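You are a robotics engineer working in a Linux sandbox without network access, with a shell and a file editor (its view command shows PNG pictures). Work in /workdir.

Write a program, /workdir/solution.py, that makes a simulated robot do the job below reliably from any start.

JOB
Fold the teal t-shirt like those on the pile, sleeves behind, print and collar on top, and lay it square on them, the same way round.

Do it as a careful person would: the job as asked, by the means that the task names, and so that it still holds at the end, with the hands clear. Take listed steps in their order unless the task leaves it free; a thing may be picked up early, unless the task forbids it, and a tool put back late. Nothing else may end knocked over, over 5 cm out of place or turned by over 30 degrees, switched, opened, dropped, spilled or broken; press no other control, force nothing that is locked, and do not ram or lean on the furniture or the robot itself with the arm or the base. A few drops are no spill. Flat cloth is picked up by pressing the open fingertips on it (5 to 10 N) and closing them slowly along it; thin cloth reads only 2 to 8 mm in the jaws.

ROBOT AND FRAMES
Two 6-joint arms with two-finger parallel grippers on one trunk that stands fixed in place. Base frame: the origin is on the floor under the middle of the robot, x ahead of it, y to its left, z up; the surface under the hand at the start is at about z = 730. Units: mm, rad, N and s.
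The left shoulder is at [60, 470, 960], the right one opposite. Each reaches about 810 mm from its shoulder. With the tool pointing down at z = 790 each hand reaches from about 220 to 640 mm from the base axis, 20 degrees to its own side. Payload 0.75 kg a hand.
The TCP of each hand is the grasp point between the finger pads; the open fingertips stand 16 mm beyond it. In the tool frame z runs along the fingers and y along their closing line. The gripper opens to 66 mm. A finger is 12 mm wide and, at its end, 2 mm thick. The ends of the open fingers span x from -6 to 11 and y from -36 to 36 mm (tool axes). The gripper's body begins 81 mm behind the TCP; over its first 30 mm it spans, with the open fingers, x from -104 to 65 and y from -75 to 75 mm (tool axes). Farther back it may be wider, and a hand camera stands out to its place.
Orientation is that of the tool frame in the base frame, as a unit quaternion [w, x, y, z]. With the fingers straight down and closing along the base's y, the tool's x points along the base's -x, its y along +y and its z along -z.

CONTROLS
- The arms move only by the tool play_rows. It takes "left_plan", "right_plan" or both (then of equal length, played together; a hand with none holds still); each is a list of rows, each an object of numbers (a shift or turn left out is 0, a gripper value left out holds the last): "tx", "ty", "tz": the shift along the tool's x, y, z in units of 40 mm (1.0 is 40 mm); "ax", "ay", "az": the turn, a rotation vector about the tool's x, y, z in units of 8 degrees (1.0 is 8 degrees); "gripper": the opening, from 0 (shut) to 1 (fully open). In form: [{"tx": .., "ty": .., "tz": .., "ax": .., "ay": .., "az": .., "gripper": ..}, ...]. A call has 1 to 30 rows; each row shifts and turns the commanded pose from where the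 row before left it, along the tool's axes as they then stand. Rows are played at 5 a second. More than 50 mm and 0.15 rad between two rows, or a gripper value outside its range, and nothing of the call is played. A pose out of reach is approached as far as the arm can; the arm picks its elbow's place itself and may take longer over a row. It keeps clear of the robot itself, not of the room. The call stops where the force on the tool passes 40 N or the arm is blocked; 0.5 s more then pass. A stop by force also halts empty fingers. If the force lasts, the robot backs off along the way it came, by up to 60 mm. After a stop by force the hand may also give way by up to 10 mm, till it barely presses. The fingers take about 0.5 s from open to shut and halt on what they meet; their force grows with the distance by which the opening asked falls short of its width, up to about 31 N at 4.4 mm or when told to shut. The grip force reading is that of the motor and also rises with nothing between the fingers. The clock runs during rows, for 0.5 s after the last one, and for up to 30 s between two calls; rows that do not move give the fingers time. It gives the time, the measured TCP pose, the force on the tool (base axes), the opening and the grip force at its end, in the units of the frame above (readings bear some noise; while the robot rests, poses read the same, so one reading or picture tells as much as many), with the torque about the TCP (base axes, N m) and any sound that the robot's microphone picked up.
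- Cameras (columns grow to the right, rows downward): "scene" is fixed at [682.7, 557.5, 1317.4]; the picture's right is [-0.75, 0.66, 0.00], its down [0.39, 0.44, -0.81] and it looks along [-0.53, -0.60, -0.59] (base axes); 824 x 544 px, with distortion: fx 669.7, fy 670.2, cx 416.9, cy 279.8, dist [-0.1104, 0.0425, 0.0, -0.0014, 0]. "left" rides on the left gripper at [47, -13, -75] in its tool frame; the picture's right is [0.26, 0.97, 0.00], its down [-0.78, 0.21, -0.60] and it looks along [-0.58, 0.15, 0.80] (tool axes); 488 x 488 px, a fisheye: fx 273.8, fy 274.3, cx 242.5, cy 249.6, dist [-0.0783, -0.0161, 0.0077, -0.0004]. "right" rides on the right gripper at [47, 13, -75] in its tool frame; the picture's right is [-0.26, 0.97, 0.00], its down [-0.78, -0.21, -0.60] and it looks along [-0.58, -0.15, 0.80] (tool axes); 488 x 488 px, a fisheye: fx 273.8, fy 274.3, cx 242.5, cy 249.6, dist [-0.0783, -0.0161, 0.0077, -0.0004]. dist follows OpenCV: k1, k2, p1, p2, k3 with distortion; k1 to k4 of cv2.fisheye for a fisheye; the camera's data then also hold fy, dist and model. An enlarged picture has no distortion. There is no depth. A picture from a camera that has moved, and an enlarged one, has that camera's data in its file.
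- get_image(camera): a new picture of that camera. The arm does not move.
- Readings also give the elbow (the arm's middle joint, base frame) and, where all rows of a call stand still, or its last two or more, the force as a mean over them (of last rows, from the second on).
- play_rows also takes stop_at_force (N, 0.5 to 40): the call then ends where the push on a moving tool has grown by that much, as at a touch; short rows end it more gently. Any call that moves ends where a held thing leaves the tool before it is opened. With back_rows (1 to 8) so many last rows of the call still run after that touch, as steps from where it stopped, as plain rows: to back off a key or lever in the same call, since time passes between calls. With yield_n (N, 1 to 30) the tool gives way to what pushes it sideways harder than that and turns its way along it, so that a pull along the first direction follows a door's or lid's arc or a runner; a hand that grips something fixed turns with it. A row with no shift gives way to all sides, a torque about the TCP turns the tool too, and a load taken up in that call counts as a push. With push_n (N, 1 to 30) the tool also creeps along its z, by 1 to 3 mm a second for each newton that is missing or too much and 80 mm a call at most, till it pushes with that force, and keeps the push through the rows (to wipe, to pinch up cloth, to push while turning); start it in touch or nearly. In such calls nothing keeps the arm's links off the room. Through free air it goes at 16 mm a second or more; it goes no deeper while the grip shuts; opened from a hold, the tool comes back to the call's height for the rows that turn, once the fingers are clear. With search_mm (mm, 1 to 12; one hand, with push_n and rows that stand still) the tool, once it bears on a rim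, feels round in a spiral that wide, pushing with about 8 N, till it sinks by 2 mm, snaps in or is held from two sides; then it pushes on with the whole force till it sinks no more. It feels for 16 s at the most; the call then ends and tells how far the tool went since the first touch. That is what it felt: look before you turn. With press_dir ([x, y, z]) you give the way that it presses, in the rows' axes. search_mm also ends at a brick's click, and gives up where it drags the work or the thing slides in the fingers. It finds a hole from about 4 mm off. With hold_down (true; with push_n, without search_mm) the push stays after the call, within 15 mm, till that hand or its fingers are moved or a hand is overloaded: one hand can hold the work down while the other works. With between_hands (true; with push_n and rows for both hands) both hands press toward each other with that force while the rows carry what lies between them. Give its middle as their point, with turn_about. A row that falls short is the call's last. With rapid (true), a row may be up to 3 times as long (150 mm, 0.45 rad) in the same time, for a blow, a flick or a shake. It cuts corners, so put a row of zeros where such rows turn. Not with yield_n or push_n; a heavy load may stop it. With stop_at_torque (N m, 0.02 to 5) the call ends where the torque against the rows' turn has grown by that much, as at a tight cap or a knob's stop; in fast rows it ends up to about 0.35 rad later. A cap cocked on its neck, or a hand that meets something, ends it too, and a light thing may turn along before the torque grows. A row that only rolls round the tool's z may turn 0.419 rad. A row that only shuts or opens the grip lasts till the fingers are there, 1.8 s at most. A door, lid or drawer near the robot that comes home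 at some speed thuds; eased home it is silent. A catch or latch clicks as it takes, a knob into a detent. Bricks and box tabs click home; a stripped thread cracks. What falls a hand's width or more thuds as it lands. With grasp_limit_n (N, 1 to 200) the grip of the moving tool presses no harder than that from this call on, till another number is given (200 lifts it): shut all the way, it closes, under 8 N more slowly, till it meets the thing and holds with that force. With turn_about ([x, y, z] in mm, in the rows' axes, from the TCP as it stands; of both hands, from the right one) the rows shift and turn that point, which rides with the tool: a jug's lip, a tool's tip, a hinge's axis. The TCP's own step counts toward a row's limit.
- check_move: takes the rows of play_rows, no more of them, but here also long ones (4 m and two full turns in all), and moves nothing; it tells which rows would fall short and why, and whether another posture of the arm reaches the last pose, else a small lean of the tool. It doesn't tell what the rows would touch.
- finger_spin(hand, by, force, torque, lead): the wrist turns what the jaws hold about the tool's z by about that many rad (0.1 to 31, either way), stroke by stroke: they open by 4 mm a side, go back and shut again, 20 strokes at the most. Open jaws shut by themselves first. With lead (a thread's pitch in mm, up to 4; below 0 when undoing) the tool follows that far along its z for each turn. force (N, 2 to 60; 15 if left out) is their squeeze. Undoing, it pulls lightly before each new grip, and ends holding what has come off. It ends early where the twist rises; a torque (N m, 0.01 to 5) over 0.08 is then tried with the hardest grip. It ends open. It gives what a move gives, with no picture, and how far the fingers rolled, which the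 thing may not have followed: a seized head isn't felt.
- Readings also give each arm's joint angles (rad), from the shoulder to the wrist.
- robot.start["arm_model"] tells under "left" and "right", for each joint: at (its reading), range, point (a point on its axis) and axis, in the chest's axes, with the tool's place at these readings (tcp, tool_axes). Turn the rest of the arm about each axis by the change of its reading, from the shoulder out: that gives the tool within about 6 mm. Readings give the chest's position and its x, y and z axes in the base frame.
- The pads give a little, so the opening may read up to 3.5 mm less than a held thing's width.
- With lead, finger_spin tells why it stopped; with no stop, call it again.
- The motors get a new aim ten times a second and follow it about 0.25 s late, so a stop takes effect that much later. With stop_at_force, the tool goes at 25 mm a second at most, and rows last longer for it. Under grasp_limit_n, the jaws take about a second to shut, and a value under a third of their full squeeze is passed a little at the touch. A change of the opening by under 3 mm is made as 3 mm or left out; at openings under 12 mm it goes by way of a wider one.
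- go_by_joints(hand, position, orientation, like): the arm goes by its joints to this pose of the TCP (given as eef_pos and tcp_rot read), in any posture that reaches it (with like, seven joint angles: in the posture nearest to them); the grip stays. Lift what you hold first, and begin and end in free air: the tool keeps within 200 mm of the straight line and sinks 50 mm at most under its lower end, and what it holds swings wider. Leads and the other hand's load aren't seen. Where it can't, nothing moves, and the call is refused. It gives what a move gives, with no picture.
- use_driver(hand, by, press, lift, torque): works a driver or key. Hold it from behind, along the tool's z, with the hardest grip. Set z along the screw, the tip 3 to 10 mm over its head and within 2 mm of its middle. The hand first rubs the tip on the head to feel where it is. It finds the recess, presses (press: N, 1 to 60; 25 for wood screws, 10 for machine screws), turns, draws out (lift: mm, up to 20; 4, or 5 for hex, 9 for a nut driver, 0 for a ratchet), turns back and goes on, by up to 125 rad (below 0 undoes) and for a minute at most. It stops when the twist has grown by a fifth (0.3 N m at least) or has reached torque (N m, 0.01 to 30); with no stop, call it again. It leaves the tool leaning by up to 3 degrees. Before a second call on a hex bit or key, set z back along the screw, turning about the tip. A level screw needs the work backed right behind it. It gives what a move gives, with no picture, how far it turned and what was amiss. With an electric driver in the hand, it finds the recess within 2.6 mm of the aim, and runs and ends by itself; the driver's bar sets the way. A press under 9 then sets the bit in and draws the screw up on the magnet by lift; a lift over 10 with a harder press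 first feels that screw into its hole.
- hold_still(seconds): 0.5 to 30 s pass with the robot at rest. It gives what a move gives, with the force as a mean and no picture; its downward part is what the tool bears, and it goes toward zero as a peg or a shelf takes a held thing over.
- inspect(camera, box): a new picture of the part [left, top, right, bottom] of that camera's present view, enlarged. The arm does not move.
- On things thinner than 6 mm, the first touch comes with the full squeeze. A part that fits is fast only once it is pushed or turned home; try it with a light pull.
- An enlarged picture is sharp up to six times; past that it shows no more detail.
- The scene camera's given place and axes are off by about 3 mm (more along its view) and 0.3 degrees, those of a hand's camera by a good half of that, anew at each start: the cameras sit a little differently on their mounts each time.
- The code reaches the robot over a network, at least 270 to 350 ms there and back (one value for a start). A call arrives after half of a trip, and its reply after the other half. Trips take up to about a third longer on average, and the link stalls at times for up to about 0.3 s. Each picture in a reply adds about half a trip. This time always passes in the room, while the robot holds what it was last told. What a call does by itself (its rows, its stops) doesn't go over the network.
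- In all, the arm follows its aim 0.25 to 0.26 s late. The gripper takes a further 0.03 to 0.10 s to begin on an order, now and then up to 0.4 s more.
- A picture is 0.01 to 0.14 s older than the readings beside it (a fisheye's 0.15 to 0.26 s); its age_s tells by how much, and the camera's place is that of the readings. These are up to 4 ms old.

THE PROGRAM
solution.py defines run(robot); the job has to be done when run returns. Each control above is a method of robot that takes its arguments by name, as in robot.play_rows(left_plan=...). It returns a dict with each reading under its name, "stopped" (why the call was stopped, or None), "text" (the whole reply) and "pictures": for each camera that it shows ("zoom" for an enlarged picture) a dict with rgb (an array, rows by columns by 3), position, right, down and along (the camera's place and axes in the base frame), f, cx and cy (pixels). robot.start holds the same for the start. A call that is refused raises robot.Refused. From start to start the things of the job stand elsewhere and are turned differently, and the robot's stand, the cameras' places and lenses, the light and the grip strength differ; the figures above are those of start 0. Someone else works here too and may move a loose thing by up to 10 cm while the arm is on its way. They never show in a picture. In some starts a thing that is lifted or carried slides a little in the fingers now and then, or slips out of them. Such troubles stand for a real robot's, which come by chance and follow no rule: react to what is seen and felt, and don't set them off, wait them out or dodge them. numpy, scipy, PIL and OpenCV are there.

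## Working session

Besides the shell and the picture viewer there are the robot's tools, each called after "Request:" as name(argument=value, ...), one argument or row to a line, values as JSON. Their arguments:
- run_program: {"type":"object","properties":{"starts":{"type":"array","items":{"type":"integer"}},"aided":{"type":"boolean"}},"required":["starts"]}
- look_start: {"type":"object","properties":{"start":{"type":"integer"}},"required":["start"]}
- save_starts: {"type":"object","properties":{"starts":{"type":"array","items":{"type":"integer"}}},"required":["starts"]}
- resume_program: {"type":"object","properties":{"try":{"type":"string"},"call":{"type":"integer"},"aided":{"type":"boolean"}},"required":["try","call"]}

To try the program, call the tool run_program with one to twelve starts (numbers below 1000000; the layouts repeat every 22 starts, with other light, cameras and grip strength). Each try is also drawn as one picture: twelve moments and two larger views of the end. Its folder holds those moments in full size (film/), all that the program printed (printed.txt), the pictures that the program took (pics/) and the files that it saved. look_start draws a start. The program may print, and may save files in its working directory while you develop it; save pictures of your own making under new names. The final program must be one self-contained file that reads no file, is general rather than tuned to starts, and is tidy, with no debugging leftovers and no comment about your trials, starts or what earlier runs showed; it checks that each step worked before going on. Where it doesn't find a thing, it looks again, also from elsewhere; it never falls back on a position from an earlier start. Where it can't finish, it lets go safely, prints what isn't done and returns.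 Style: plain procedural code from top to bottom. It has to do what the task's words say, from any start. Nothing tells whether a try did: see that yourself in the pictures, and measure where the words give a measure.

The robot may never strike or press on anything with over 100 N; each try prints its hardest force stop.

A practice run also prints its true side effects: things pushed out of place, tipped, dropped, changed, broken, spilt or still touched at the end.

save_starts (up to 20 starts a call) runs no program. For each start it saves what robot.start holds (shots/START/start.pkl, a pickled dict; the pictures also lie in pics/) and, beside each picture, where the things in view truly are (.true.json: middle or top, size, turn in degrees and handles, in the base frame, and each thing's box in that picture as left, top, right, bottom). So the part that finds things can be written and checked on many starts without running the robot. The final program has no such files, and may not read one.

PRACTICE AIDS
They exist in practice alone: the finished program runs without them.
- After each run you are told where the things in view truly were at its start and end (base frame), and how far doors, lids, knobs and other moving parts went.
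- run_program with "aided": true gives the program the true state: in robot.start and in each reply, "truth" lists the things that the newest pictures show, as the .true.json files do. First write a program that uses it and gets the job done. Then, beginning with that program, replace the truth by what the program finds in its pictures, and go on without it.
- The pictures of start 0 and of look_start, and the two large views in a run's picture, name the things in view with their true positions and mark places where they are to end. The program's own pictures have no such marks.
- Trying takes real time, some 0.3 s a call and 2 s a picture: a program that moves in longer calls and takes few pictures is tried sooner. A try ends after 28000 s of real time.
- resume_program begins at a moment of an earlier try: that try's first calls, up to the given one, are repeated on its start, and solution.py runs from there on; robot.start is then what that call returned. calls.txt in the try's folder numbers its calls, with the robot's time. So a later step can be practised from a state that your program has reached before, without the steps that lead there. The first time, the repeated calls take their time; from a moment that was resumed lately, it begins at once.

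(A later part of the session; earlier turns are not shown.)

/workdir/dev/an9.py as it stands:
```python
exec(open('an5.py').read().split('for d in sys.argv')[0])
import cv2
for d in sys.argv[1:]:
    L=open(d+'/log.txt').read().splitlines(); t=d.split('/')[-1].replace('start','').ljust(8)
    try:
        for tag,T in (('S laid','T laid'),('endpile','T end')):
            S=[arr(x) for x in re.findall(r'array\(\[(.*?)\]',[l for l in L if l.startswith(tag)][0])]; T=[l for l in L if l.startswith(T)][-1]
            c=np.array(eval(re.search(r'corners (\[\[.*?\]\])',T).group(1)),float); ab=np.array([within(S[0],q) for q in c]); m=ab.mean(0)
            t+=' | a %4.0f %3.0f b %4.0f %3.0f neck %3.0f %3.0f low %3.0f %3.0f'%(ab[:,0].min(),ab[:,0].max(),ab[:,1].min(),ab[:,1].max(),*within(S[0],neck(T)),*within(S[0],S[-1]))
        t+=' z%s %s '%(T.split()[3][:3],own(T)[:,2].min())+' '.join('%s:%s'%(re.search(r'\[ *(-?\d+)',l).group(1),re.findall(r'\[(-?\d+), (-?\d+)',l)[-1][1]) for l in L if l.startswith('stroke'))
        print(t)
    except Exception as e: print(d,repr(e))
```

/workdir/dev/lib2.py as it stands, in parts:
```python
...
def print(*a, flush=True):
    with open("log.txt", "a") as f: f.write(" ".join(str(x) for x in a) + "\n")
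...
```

Request:
run_program(
  starts=[221,222,223,224,225,226,227,228,230,231,232,241],
  aided=true,
)

```text
start 221: the program ran to its end; ended at 559 s after 255 calls; force stops 0; side effects: none; picture: runs/043_start221/film.png
truly, at the start (base frame, mm): teal t-shirt middle [442.0, 139.0, 732.0], its own corners (two of the hem, then the upper outer ends) [[248.0, -70.0, 732.0], [182.0, 257.0, 732.0], [504.0, 409.0, 733.0], [604.0, -85.0, 733.0]], the middle of its top edge [641.0, 179.0, 732.0], 100% lying open; folded teal t-shirt middle [386.0, -346.0, 761.0], turned -75.0 degrees; folded teal t-shirt middle [400.0, -345.0, 740.0], turned -78.0 degrees
truly, at the end (base frame, mm): teal t-shirt middle [383.0, -347.0, 782.0], its own corners (two of the hem, then the upper outer ends) [[467.0, -285.0, 773.0], [422.0, -331.0, 777.0], [398.0, -281.0, 773.0], [431.0, -365.0, 781.0]], the middle of its top edge [503.0, -326.0, 773.0], 29% lying open; folded teal t-shirt middle [390.0, -346.0, 761.0], turned -77.0 degrees; folded teal t-shirt middle [402.0, -342.0, 740.0], turned -78.0 degrees

start 222: the program ran to its end; ended at 548 s after 244 calls; force stops 0; side effects: none; picture: runs/043_start222/film.png
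truly, at the start (base frame, mm): teal t-shirt middle [415.0, 166.0, 732.0], its own corners (two of the hem, then the upper outer ends) [[188.0, -7.0, 732.0], [179.0, 326.0, 732.0], [523.0, 422.0, 733.0], [537.0, -83.0, 733.0]], the middle of its top edge [618.0, 172.0, 732.0], 100% lying open; folded teal t-shirt middle [310.0, -302.0, 761.0], turned -85.0 degrees; folded teal t-shirt middle [324.0, -307.0, 740.0], turned -88.0 degrees
truly, at the end (base frame, mm): teal t-shirt middle [327.0, -307.0, 782.0], its own corners (two of the hem, then the upper outer ends) [[426.0, -236.0, 773.0], [377.0, -311.0, 777.0], [351.0, -257.0, 773.0], [366.0, -326.0, 782.0]], the middle of its top edge [445.0, -295.0, 773.0], 29% lying open; folded teal t-shirt middle [337.0, -308.0, 761.0], turned -87.0 degrees; folded teal t-shirt middle [350.0, -309.0, 740.0], turned -88.0 degrees

start 223: the program ran to its end; ended at 591 s after 282 calls; force stops 0; side effects: none; picture: runs/043_start223/film.png
truly, at the start (base frame, mm): teal t-shirt middle [459.0, 137.0, 732.0], its own corners (two of the hem, then the upper outer ends) [[206.0, 5.0, 732.0], [254.0, 335.0, 732.0], [609.0, 371.0, 733.0], [537.0, -129.0, 733.0]], the middle of its top edge [660.0, 108.0, 732.0], 100% lying open; folded teal t-shirt middle [484.0, -367.0, 761.0], turned -97.0 degrees; folded teal t-shirt middle [493.0, -382.0, 740.0], turned -100.0 degrees
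truly, at the end (base frame, mm): teal t-shirt middle [487.0, -375.0, 783.0], its own corners (two of the hem, then the upper outer ends) [[588.0, -313.0, 773.0], [528.0, -360.0, 777.0], [538.0, -312.0, 772.0], [526.0, -394.0, 784.0]], the middle of its top edge [612.0, -385.0, 764.0], 28% lying open; folded teal t-shirt middle [488.0, -373.0, 761.0], turned -96.0 degrees; folded teal t-shirt middle [491.0, -379.0, 740.0], turned -94.0 degrees
Not done: the shirt does not lie square on the pile.

start 224: the program ran to its end; ended at 576 s after 262 calls; force stops 1, the hardest at 43 N; side effects: none; picture: runs/043_start224/film.png
truly, at the start (base frame, mm): teal t-shirt middle [499.0, 109.0, 732.0], its own corners (two of the hem, then the upper outer ends) [[295.0, -90.0, 732.0], [245.0, 239.0, 732.0], [575.0, 376.0, 733.0], [650.0, -123.0, 733.0]], the middle of its top edge [700.0, 139.0, 732.0], 100% lying open; folded teal t-shirt middle [479.0, -287.0, 761.0], turned -88.0 degrees; folded teal t-shirt middle [490.0, -294.0, 740.0], turned -91.0 degrees
truly, at the end (base frame, mm): teal t-shirt middle [464.0, -295.0, 784.0], its own corners (two of the hem, then the upper outer ends) [[574.0, -249.0, 773.0], [506.0, -257.0, 777.0], [498.0, -225.0, 773.0], [495.0, -330.0, 781.0]], the middle of its top edge [582.0, -294.0, 776.0], 27% lying open; folded teal t-shirt middle [485.0, -292.0, 761.0], turned -89.0 degrees; folded teal t-shirt middle [484.0, -293.0, 740.0], turned -92.0 degrees; mixing dish middle [372.0, -750.0, 928.0], turned 0.0 degrees

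start 225: the program ran to its end; ended at 527 s after 245 calls; force stops 0; side effects: none; picture: runs/043_start225/film.png
truly, at the start (base frame, mm): teal t-shirt middle [450.0, 81.0, 732.0], its own corners (two of the hem, then the upper outer ends) [[196.0, -49.0, 732.0], [246.0, 281.0, 732.0], [602.0, 313.0, 733.0], [525.0, -186.0, 733.0]], the middle of its top edge [651.0, 50.0, 732.0], 100% lying open; folded teal t-shirt middle [332.0, -309.0, 761.0], turned -104.0 degrees; folded teal t-shirt middle [339.0, -321.0, 740.0], turned -107.0 degrees
truly, at the end (base frame, mm): teal t-shirt middle [336.0, -301.0, 783.0], its own corners (two of the hem, then the upper outer ends) [[445.0, -269.0, 773.0], [380.0, -311.0, 776.0], [377.0, -245.0, 772.0], [361.0, -344.0, 781.0]], the middle of its top edge [449.0, -319.0, 773.0], 28% lying open; folded teal t-shirt middle [345.0, -299.0, 761.0], turned -105.0 degrees; folded teal t-shirt middle [361.0, -310.0, 740.0], turned -105.0 degrees; mixing dish middle [372.0, -750.0, 928.0], turned 0.0 degrees

start 226: the program ran to its end; ended at 527 s after 247 calls; force stops 0; side effects: none; picture: runs/043_start226/film.png
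truly, at the start (base frame, mm): teal t-shirt middle [485.0, 154.0, 732.0], its own corners (two of the hem, then the upper outer ends) [[214.0, 64.0, 732.0], [313.0, 382.0, 732.0], [670.0, 361.0, 733.0], [519.0, -121.0, 733.0]], the middle of its top edge [678.0, 94.0, 732.0], 100% lying open; folded teal t-shirt middle [320.0, -328.0, 761.0], turned -83.0 degrees; folded teal t-shirt middle [333.0, -330.0, 740.0], turned -85.0 degrees
truly, at the end (base frame, mm): teal t-shirt middle [324.0, -321.0, 784.0], its own corners (two of the hem, then the upper outer ends) [[433.0, -244.0, 773.0], [360.0, -313.0, 777.0], [344.0, -266.0, 773.0], [358.0, -334.0, 781.0]], the middle of its top edge [444.0, -333.0, 773.0], 27% lying open; folded teal t-shirt middle [343.0, -327.0, 761.0], turned -90.0 degrees; folded teal t-shirt middle [356.0, -330.0, 740.0], turned -90.0 degrees

start 227: the program ran to its end; ended at 541 s after 256 calls; force stops 0; side effects: none; picture: runs/043_start227/film.png
truly, at the start (base frame, mm): teal t-shirt middle [437.0, 138.0, 732.0], its own corners (two of the hem, then the upper outer ends) [[201.0, -23.0, 732.0], [210.0, 310.0, 732.0], [559.0, 387.0, 733.0], [545.0, -117.0, 733.0]], the middle of its top edge [640.0, 133.0, 732.0], 100% lying open; folded teal t-shirt middle [404.0, -375.0, 761.0], turned -82.0 degrees
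truly, at the end (base frame, mm): teal t-shirt middle [377.0, -380.0, 784.0], its own corners (two of the hem, then the upper outer ends) [[467.0, -310.0, 773.0], [429.0, -379.0, 777.0], [384.0, -322.0, 773.0], [418.0, -389.0, 788.0]], the middle of its top edge [498.0, -371.0, 773.0], 30% lying open; folded teal t-shirt middle [391.0, -382.0, 761.0], turned -83.0 degrees; folded teal t-shirt middle [405.0, -377.0, 740.0], turned -83.0 degrees

start 228: the program ran to its end; ended at 603 s after 284 calls; force stops 0; side effects: none; picture: runs/043_start228/film.png
truly, at the start (base frame, mm): teal t-shirt middle [465.0, 134.0, 732.0], its own corners (two of the hem, then the upper outer ends) [[277.0, -80.0, 732.0], [202.0, 244.0, 732.0], [520.0, 406.0, 733.0], [634.0, -85.0, 733.0]], the middle of its top edge [662.0, 180.0, 732.0], 100% lying open; folded teal t-shirt middle [506.0, -344.0, 761.0], turned -119.0 degrees
truly, at the end (base frame, mm): teal t-shirt middle [493.0, -342.0, 783.0], its own corners (two of the hem, then the upper outer ends) [[606.0, -341.0, 773.0], [528.0, -353.0, 776.0], [526.0, -298.0, 773.0], [525.0, -384.0, 782.0]], the middle of its top edge [605.0, -383.0, 773.0], 29% lying open; folded teal t-shirt middle [508.0, -346.0, 761.0], turned -111.0 degrees; folded teal t-shirt middle [512.0, -348.0, 740.0], turned -112.0 degrees; mixing dish middle [372.0, -750.0, 928.0], turned 0.0 degrees
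truly, parts that move: spray bottle trigger turns from 0 (shut) to 20 (open) degrees: -0 at the start, -0 to -0 on the way, -0 at the end; top sink counter drawer slides from 0 (shut) to 475 (open) mm: 0 at the start, 0 to 0 on the way, 0 at the end

start 230: the program ran to its end; ended at 559 s after 253 calls; force stops 0; side effects: none; picture: runs/043_start230/film.png
truly, at the start (base frame, mm): teal t-shirt middle [472.0, 117.0, 732.0], its own corners (two of the hem, then the upper outer ends) [[283.0, -97.0, 732.0], [209.0, 228.0, 732.0], [527.0, 389.0, 733.0], [640.0, -103.0, 733.0]], the middle of its top edge [670.0, 163.0, 732.0], 100% lying open; folded teal t-shirt middle [468.0, -322.0, 761.0], turned -71.0 degrees; folded teal t-shirt middle [481.0, -323.0, 740.0], turned -74.0 degrees
truly, at the end (base frame, mm): teal t-shirt middle [462.0, -315.0, 782.0], its own corners (two of the hem, then the upper outer ends) [[543.0, -217.0, 772.0], [507.0, -280.0, 776.0], [470.0, -246.0, 773.0], [495.0, -324.0, 784.0]], the middle of its top edge [577.0, -281.0, 772.0], 28% lying open; folded teal t-shirt middle [471.0, -322.0, 761.0], turned -71.0 degrees; folded teal t-shirt middle [480.0, -319.0, 740.0], turned -73.0 degrees

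start 231: the program ran to its end; ended at 590 s after 258 calls; force stops 0; side effects: tee pile was pushed out of place; picture: runs/043_start231/film.png
truly, at the start (base frame, mm): teal t-shirt middle [501.0, 135.0, 732.0], its own corners (two of the hem, then the upper outer ends) [[248.0, 4.0, 732.0], [296.0, 334.0, 732.0], [652.0, 368.0, 733.0], [577.0, -131.0, 732.0]], the middle of its top edge [702.0, 105.0, 732.0], 100% lying open; folded teal t-shirt middle [501.0, -345.0, 761.0], turned -88.0 degrees; folded teal t-shirt middle [512.0, -352.0, 740.0], turned -91.0 degrees
truly, at the end (base frame, mm): teal t-shirt middle [525.0, -372.0, 778.0], its own corners (two of the hem, then the upper outer ends) [[614.0, -325.0, 773.0], [568.0, -342.0, 776.0], [527.0, -303.0, 773.0], [570.0, -395.0, 783.0]], the middle of its top edge [631.0, -344.0, 761.0], 26% lying open; folded teal t-shirt middle [507.0, -314.0, 761.0], turned -101.0 degrees; folded teal t-shirt middle [512.0, -398.0, 740.0], turned -82.0 degrees
Not done: the shirt does not lie square on the pile.
Not done: the pile is not back in its place - no push takes it any nearer

start 232: the program ran to its end; ended at 562 s after 255 calls; force stops 0; side effects: none; picture: runs/043_start232/film.png
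truly, at the start (base frame, mm): teal t-shirt middle [456.0, 154.0, 732.0], its own corners (two of the hem, then the upper outer ends) [[250.0, -44.0, 732.0], [203.0, 286.0, 732.0], [534.0, 420.0, 733.0], [605.0, -80.0, 733.0]], the middle of its top edge [657.0, 182.0, 732.0], 100% lying open; folded teal t-shirt middle [384.0, -312.0, 761.0], turned -115.0 degrees; folded teal t-shirt middle [389.0, -318.0, 740.0], turned -118.0 degrees
truly, at the end (base frame, mm): teal t-shirt middle [413.0, -325.0, 782.0], its own corners (two of the hem, then the upper outer ends) [[486.0, -271.0, 773.0], [476.0, -311.0, 777.0], [444.0, -263.0, 773.0], [454.0, -344.0, 781.0]], the middle of its top edge [521.0, -300.0, 759.0], 28% lying open; folded teal t-shirt middle [398.0, -302.0, 761.0], turned -91.0 degrees; folded teal t-shirt middle [402.0, -307.0, 740.0], turned -93.0 degrees
truly, parts that move: spray bottle trigger turns from 0 (shut) to 20 (open) degrees: -0 at the start, -0 to -0 on the way, -0 at the end
Not done: the pile is not back in its place - no push takes it any nearer

start 241: the program ran to its end; ended at 41 s after 23 calls; force stops 0; side effects: tee is still touched; picture: runs/043_start241/film.png
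truly, at the start (base frame, mm): teal t-shirt middle [498.0, 131.0, 732.0], its own corners (two of the hem, then the upper outer ends) [[273.0, -43.0, 732.0], [261.0, 290.0, 732.0], [604.0, 387.0, 733.0], [622.0, -117.0, 733.0]], the middle of its top edge [701.0, 138.0, 732.0], 100% lying open; folded teal t-shirt middle [532.0, -352.0, 761.0], turned -97.0 degrees; folded teal t-shirt middle [541.0, -367.0, 740.0], turned -100.0 degrees
truly, at the end (base frame, mm): teal t-shirt middle [227.0, -11.0, 768.0], its own corners (two of the hem, then the upper outer ends) [[176.0, -67.0, 795.0], [210.0, -44.0, 762.0], [228.0, 92.0, 732.0], [203.0, -69.0, 783.0]], the middle of its top edge [203.0, -4.0, 705.0], 15% lying open
Not done: the shirt is not folded and stacked - the shirt slipped out of the left hand
```

```bash
cd /workdir/dev; R=$(ls -d ../runs/043_* | grep -v 241); python3 an17.py $R; python3 an9.py $R; grep -h "STOP\|SHORT\|TROUBLE" ../runs/043_*/log.txt | cut -c1-230; grep -v "^  print" ../runs/043_start241/log.txt | cut -c1-260
```

```text
                 nearA     farA      nearB     farB      hemB      slvB      neck      L              R
nodip  22 mean -105   85  111   73 -104  -79  104  -82   50   12   23   67  111    5  -89   82   15   70   76   27
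          sd      7    5   14   14   10    7   11    7   16   10   13    7    7    6    4    3    3    4    4    3
        within    3    3    5    5    5    5    5    6   10    6    5    4    3    3    2    3    1    2    2    1
far    22 mean -105   85  112   73 -104  -84  102  -85   50    5   22   59  110    5  -89   82   15   70   76   27
          sd      8    5   14   14   10    8   12   11   15   13   16   10    6    7    4    3    3    4    3    3
        within    3    2    5    5    8    5    6    8   11    4    8    5    3    3    2    3    1    2    3    1
A      22 mean -104   86  111   74 -105  -78  101  -83   49   11   23   66  111    5  -89   83   15   71   77   27
          sd      7    5   15   14   13    5   12    7   14   10   14    7    7    7    4    3    3    4    4    3
        within    3    3    6    7    5    4    5    6    8    4    7    5    2    3    2    3    1    2    3    1
short  22 mean -105   85  112   73 -100  -74  101  -89   60    3   49   47  111    5  -89   82   15   71   76   27
          sd      8    6   15   15   12   11   12   10   23   14   23   15    7    6    4    4    3    4    3    3
        within    3    3    4    5   10    6    6    5   10    8   17   13    2    3    2    4    1    2    3    2
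high   22 mean -104   85  111   74 -103  -83  103  -81   45   10   19   64  110    5  -88   82   15   71   76   27
          sd      8    5   15   14   14    8   13   10   16   10   16    8    8    7    5    4    3    4    3    3
        within    3    2    6    5    7    5    8   11    7    6    9    4    4    3    3    2    1    2    1    1
quick  22 mean -105   85  111   74 -104  -78  100  -86   49   12   28   65  111    5  -88   82   15   70   76   27
          sd      8    4   15   13   12    6   11    7   13   10   12    6    7    7    4    4    3    4    3    2
        within    3    2    8    9    5    5    5    6    8    4    6    4    2    2    2    2    1    2    2    1
nearB ['221', '222', '223', '224', '225', '226', '227', '228', '230', '231', '232']
nodip    -66  -74 |  -84  -82 |  -93  -84 |  -75  -81 |  -72  -83 |  -77  -83 |  -83  -87 |  -76  -86 |  -77  -72 |  -64  -72 |  -83  -83
far      -64  -78 |  -82  -88 |  -83  -84 |  -77  -84 |  -75  -81 |  -95  -91 |  -96  -95 |  -80  -93 |  -79  -79 |  -74  -79 |  -94  -91
A        -67  -73 |  -78  -81 |  -82  -85 |  -73  -83 |  -77  -80 |  -74  -82 |  -86  -77 |  -79  -77 |  -77  -69 |  -72  -75 |  -81  -86
short    -56  -70 |  -71  -75 |  -89  -96 |  -67  -70 |  -69  -78 |  -75  -82 |  -85  -94 |  -75  -93 |  -65  -62 |  -63  -68 |  -60  -65
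high     -75  -75 |  -87  -90 |  -97  -81 |  -82  -85 |  -82  -74 |  -84  -89 |  -93  -90 |  -76  -87 |  -79  -67 |  -72  -76 |  -93  -91
quick    -72  -70 |  -83  -79 |  -84  -73 |  -68  -78 |  -79  -73 |  -74  -79 |  -87  -82 |  -74  -78 |  -85  -76 |  -75  -79 |  -83  -91
farB ['221', '222', '223', '224', '225', '226', '227', '228', '230', '231', '232']
nodip    -75  -87 |  -87  -84 |  -85  -78 |  -87  -88 |  -74  -71 |  -95  -91 |  -85  -92 |  -76  -86 |  -76  -78 |  -87  -71 |  -67  -76
far      -87  -87 |  -96  -85 |  -91  -80 |  -84  -93 |  -68  -70 |  -96 -102 |  -96  -91 |  -85  -85 |  -86  -81 |  -87  -79 |  -51  -83
A        -85  -88 |  -87  -85 |  -92  -79 |  -80  -92 |  -74  -70 |  -93  -91 |  -94  -90 |  -87  -76 |  -79  -80 |  -84  -66 |  -79  -84
short    -98  -87 |  -96  -96 |  -69  -71 |  -96 -100 |  -77  -78 |  -95  -97 |  -84  -72 |  -89  -85 | -109  -97 |  -94  -88 |  -94  -83
high     -76  -77 |  -88  -82 |  -83  -83 |  -86  -92 |  -72  -71 |  -92  -93 |  -94  -85 |  -77  -85 |  -77  -80 |  -88  -63 |  -49  -90
quick    -78  -89 |  -91  -93 |  -92  -83 |  -79  -89 |  -80  -75 |  -94  -91 |  -96  -91 |  -86  -84 |  -89  -86 |  -84  -65 |  -86  -86
slab turn per lay
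221    0    0   -1   -1   -1   -1   -2   -2   -2   -2   -2   -2 | Lz   15   15   15   15   16
222   -1   -1   -1   -2   -2   -2   -2   -2   -2   -2   -2   -2 | Lz   11   12   12   12   12
223   -1   -1   -1   -1   -1   -1   -1   -1   -1   -1   -1   -1 | Lz   16   17   16   17   16
224    0    0   -1   -1   -1   -1   -1   -1   -1   -1   -1   -1 | Lz   14   15   15   15   15
225    0    0   -2   -2   -2   -2   -2   -3   -3   -3   -3   -3 | Lz   15   15   15   15   16
226   -1   -1   -1   -1   -1   -1   -1   -1   -1   -1   -1   -1 | Lz   13   13   14   14   14
227   -1   -1   -1   -1   -1   -1   -1   -1   -1   -1   -1   -1 | Lz    9   10   10    9    8
228   -1   -1   -1   -1   -1   -1   -1   -1   -1   -1   -1   -1 | Lz   12   12   12   12   12
230   -1   -2   -2   -2   -2   -2   -3   -3   -3   -3   -3   -3 | Lz   20   20   21   21   21
231   -2   -4   -6   -8  -10  -12  -14  -16  -19  -22  -24  -25 | Lz   16   16   16   16   16
232    0    0    0   -1   -2   -3   -5   -6   -8  -10  -12  -13 | Lz   17   17   16   16   16
043_221  | a -108 109 b  -90  99 neck 113  -4 low  15 -25 | a -109 110 b  -90  98 neck 115  -6 low  13   1 z802 773.0 -90:23 -90:26
043_222  | a -111 102 b  -97  97 neck 108   8 low   8 -26 | a -112 100 b  -95  96 neck 109   7 low  13  -2 z802 773.0 -90:23
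043_223  | a -107 113 b  -96 111 neck 122   3 low  20 -26 | a -104 115 b  -99 105 neck 125   1 low   4  -6 z807 772.0 -90:14 -90:26 0:5
043_224  | a -123  97 b  -90  76 neck  97  -7 low  17 -24 | a -112  94 b  -95  74 neck  97  -4 low  -1  -1 z818 773.0 -90:20 -90:26 0:8
043_225  | a -104 111 b -104  98 neck 104  11 low  14 -31 | a -104 113 b -105  94 neck 106   8 low  18  -6 z811 772.0 -90:14
043_226  | a -108 107 b  -86  97 neck 100  -8 low   8 -24 | a -106 109 b  -88  98 neck 101  -6 low  13  -3 z812 773.0 -90:23
043_227  | a -116 100 b  -93 109 neck 106  -3 low  13 -26 | a -115 102 b  -95 110 neck 108  -2 low  15   3 z806 773.0 -90:20 -90:26
043_228  | a -110  95 b  -98 106 neck 102   4 low  20 -26 | a -107  96 b -102  95 neck 104   0 low   4  -0 z810 773.0 -90:14 -90:26 0:17
043_230  | a -109 115 b  -75  99 neck 113   8 low  14 -22 | a -110 115 b  -75  97 neck 114   4 low   9  -0 z805 772.0 -90:20 -90:26
043_231  | a  -99 167 b -178  72 neck 127   5 low  57 -75 | a  -96 161 b -171  70 neck 127  -6 low  21 -82 z800 773.0 -90:20 0:2 -90:17
043_232  | a -108 148 b -124 101 neck 121  10 low  30 -43 | a -108 149 b -131  95 neck 123   4 low   4  -5 z802 773.0 -90:23 -90:26
STOP stopped in row 6 (right hand): the force on the tool passed its limit at 43 N (the readings are from after the stop); the commanded pose is now the measured one t=553/3684 stopped in row 6 (right hand): the force on t | l [32
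SHORT right hand : row 1 (row 1: joint 5 at its end (1 is at the shoulder); short by 3.0 mm and 0.052 rad) t=491/3364  | l [337 329 998] e[ 7 -1 -2] F[ 2 -1  0] w65.5 g0 | r [ 389 -164 1001] e[-5  6  2] F[-14 -17  -6] w65.9 g0
TROUBLE no push takes it any nearer
TROUBLE no push takes it any nearer
STOP stopped in row 4 (left hand): the held thing left the tool; the commanded pose is now the measured one t=26/130 stopped in row 4 (left hand): the held thing  | l [302 271 783] e[0 0 0] F[ 0 -1  0] w0.0 g3 | r [312 -27 771] e[
TROUBLE the shirt slipped out of the left hand
flat [605.3 131.9   1.8] {'left': array([-1.3,  5.4,  2.9, -4. ,  0.5, -3.5]), 'right': array([-4.4, -4.6, -0.2,  1.6,  0.2,  1.2])} {'left': 0.62, 'right': 0.54, 'scene': 0.68}
T flat top 738.0 corners [[604, 387], [261, 290], [273, -43], [622, -117]] own [[273, -43, 732], [261, 290, 732], [604, 387, 733], [622, -117, 733]] neck [701.0, 138.0, 732.0] open 1.0
   press {'l': (array([ 1., -1.,  3.]), 12.7), 'r': (array([1., 1., 7.]), 5.5)}
   press {'r': (array([1., 0., 4.]), 6.4)}
   press {'r': (array([1., 0., 3.]), 9.4)}
shut t=24/103  | l [279 263 733] e[ 6 -3  6] F[ 2 -2 11] w9.0 g3 | r [288 -20 733] e[ 4  5 13] F[-1 -2 12] w8.4 g3
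STOP stopped in row 4 (left hand): the held thing left the tool; the commanded pose is now the measured one t=26/130 stopped in row 4 (left hand): the held thing  | l [302 271 783] e[0 0 0] F[ 0 -1  0] w0.0 g3 | r [312 -27 771] e[0 0 0] F[4 6 1] w3.6 g23
hung t=31/194  | l [ 234  232 1183] e[-2  4  0] F[ -4  10 -14] w0.0 g3 | r [ 184  -49 1182] e[ -1   4 -12] F[ 1  2 -6] w3.6 g23
TROUBLE the shirt slipped out of the left hand
T end top 844.0 corners [[217, 97], [163, 64], [199, -99], [312, -7]] own [[176, -67, 795], [210, -44, 762], [228, 92, 732], [203, -69, 783]] neck [203.0, -4.0, 705.0] open 0.2
endpile []
end t=40/285  | l [232 236 935] e[-1  3 -9] F[ 0  0 -8] w40.0 g0 | r [184 -54 929] e[  0  -4 -14] F[ 0  0 -8] w39.8 g0
```

View /workdir/runs/043_start241/film.png

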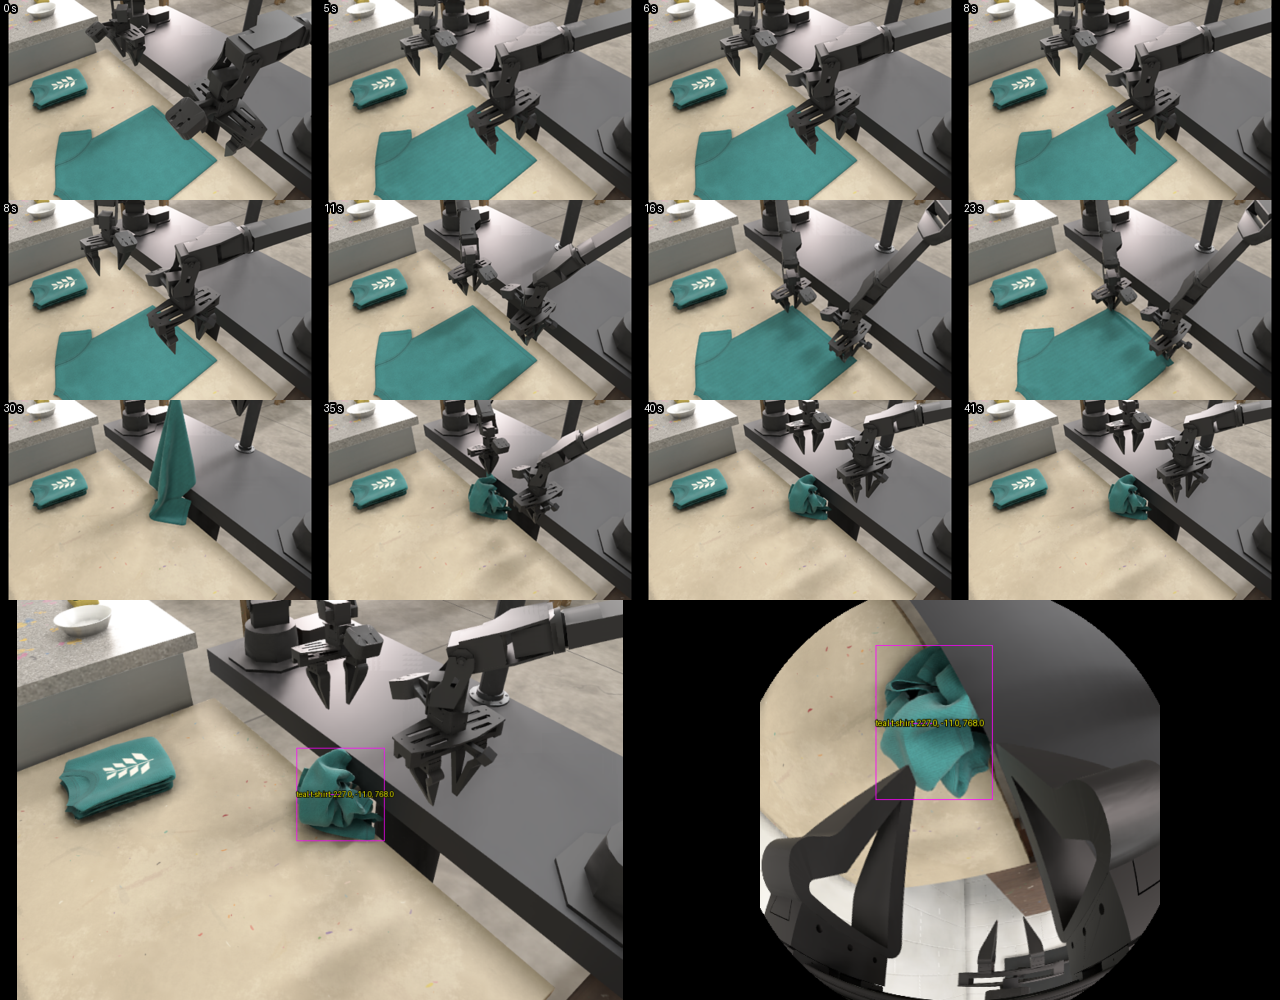

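```bash
cd /workdir/runs; cat 03[2-4]_*/log.txt 04[1-3]_*/log.txt | grep "^shut" | grep -o "w[0-9.]* g[0-9]*" | python3 -c "
import sys,numpy as np,re
v=np.array([re.findall(r'[\d.]+',l) for l in sys.stdin],float); print(len(v)); print('g<12:',v[v[:,1]<12].tolist()); print('w pct',np.percentile(v[v[:,1]>=12,0],[0,1,5,50,95,99,100]),'g',np.percentile(v[v[:,1]>=12,1],[0,1,5,50,95,100]))"; grep -l "^shut.* g[0-9] \|^shut.* g[0-9]$" 03[2-4]_*/log.txt 04[1-3]_*/log.txt; sed -n 10,20p 043_start241/calls.txt | cut -c1-200; cd ../dev; K=-1 N=6 python3 top.py $(ls -d ../runs/043_* | grep -v 241)
```

```text
538
g<12: [[7.0, 8.0], [7.9, 4.0], [7.2, 6.0], [2.5, 9.0], [5.5, 3.0], [7.8, 5.0], [7.8, 3.0], [7.1, 4.0], [8.2, 5.0], [3.7, 3.0], [7.0, 10.0], [8.7, 4.0], [6.9, 6.0], [3.1, 9.0], [7.2, 6.0], [7.5, 2.0], [7.9, 4.0], [6.9, 4.0], [7.6, 3.0], [5.9, 4.0], [8.2, 7.0], [8.3, 3.0], [5.1, 5.0], [4.2, 9.0], [8.0, 4.0], [6.2, 5.0], [5.4, 5.0], [8.1, 4.0], [5.7, 4.0], [8.2, 4.0], [7.8, 3.0], [7.2, 4.0], [7.9, 6.0], [7.8, 4.0], [5.2, 4.0], [7.0, 6.0], [8.5, 4.0], [7.8, 3.0], [7.8, 4.0], [8.0, 4.0], [8.5, 5.0], [8.5, 4.0], [8.5, 6.0], [6.5, 6.0], [3.7, 8.0], [8.4, 6.0], [4.7, 11.0], [5.2, 6.0], [8.2, 3.0], [6.6, 6.0], [8.3, 3.0], [5.4, 4.0], [8.1, 6.0], [7.1, 6.0], [4.6, 10.0], [8.3, 6.0], [8.7, 3.0], [5.2, 6.0], [8.0, 4.0], [8.5, 4.0], [7.5, 4.0], [8.6, 4.0], [3.5, 10.0], [5.8, 5.0], [4.9, 9.0], [8.8, 6.0], [8.6, 5.0], [7.7, 4.0], [8.8, 4.0], [7.7, 3.0], [7.0, 3.0], [7.4, 4.0], [8.3, 7.0], [4.3, 9.0], [6.6, 5.0], [7.8, 5.0], [3.9, 10.0], [8.3, 3.0], [8.5, 3.0], [7.7, 5.0], [4.5, 3.0], [7.3, 3.0], [7.3, 3.0], [2.6, 10.0], [4.4, 8.0], [7.9, 3.0], [3.1, 11.0], [7.7, 3.0], [8.1, 3.0], [5.7, 6.0], [8.0, 4.0], [8.0, 5.0], [8.2, 5.0], [7.3, 4.0], [6.1, 4.0], [3.6, 10.0], [7.9, 4.0], [8.7, 4.0],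 [8.3, 6.0], [5.9, 5.0], [7.8, 4.0], [7.9, 6.0], [7.2, 4.0], [7.0, 7.0], [5.5, 4.0], [6.2, 6.0], [7.7, 4.0], [7.9, 6.0], [6.7, 4.0], [7.0, 7.0], [5.1, 7.0], [8.3, 3.0], [4.6, 8.0], [8.1, 3.0], [4.0, 8.0], [8.4, 4.0], [8.2, 5.0], [5.0, 9.0], [7.8, 4.0], [5.8, 3.0], [7.3, 4.0], [6.9, 4.0], [7.3, 7.0], [7.3, 3.0], [4.6, 6.0], [7.6, 4.0], [4.2, 9.0], [7.6, 5.0], [6.9, 4.0], [8.6, 8.0], [8.4, 5.0], [6.5, 4.0], [8.8, 3.0], [7.1, 5.0], [7.0, 5.0], [5.8, 5.0], [8.4, 3.0], [4.6, 10.0], [4.1, 8.0], [6.2, 5.0], [6.4, 6.0], [7.7, 4.0], [5.4, 4.0], [6.7, 4.0], [8.3, 5.0], [3.0, 5.0], [4.8, 8.0], [7.6, 7.0], [8.1, 4.0], [8.5, 3.0], [8.3, 5.0], [6.5, 6.0], [8.6, 8.0], [2.9, 9.0], [8.1, 3.0], [6.4, 4.0], [7.5, 3.0], [6.7, 5.0], [8.1, 4.0], [6.5, 6.0], [8.4, 6.0], [5.8, 6.0], [8.6, 4.0], [7.8, 4.0], [9.0, 4.0], [7.4, 3.0], [7.2, 4.0], [2.8, 11.0], [5.6, 3.0], [6.8, 8.0], [8.4, 4.0], [7.8, 8.0], [8.9, 3.0], [8.2, 4.0], [7.2, 3.0], [3.4, 8.0], [4.6, 10.0], [8.2, 4.0], [9.0, 3.0], [8.4, 3.0]]
w pct [2.    2.257 2.7   3.5   6.5   7.343 8.6  ] g [12. 12. 14. 26. 33. 34.]
032_start110/log.txt
032_start111/log.txt
032_start113/log.txt
032_start114/log.txt
032_start115/log.txt
032_start118/log.txt
032_start121/log.txt
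032_start122/log.txt
032_start123/log.txt
032_start127/log.txt
032_start131/log.txt
033_start135/log.txt
033_start138/log.txt
033_start139/log.txt
033_start140/log.txt
033_start141/log.txt
033_start142/log.txt
033_start143/log.txt
033_start147/log.txt
033_start149/log.txt
033_start151/log.txt
033_start153/log.txt
033_start162/log.txt
034_start156/log.txt
034_start157/log.txt
034_start158/log.txt
034_start160/log.txt
034_start166/log.txt
034_start167/log.txt
034_start168/log.txt
034_start170/log.txt
034_start174/log.txt
034_start175/log.txt
041_start198/log.txt
041_start199/log.txt
041_start201/log.txt
041_start202/log.txt
041_start203/log.txt
041_start204/log.txt
041_start205/log.txt
041_start206/log.txt
041_start207/log.txt
041_start208/log.txt
041_start209/log.txt
042_start210/log.txt
042_start211/log.txt
042_start212/log.txt
042_start213/log.txt
042_start215/log.txt
042_start216/log.txt
042_start217/log.txt
042_start218/log.txt
042_start219/log.txt
042_start220/log.txt
042_start229/log.txt
043_start221/log.txt
043_start222/log.txt
043_start223/log.txt
043_start224/log.txt
043_start225/log.txt
043_start226/log.txt
043_start227/log.txt
043_start228/log.txt
043_start230/log.txt
043_start231/log.txt
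043_start232/log.txt
043_start241/log.txt
10 12.6 s play_rows
11 14.0 s play_rows
12 15.1 s play_rows
13 16.2 s play_rows
14 17.6 s play_rows
15 23.5 s play_rows
16 25.5 s play_rows
17 29.8 s play_rows
18 30.8 s play_rows
19 35.3 s play_rows
20 37.4 s play_rows
```

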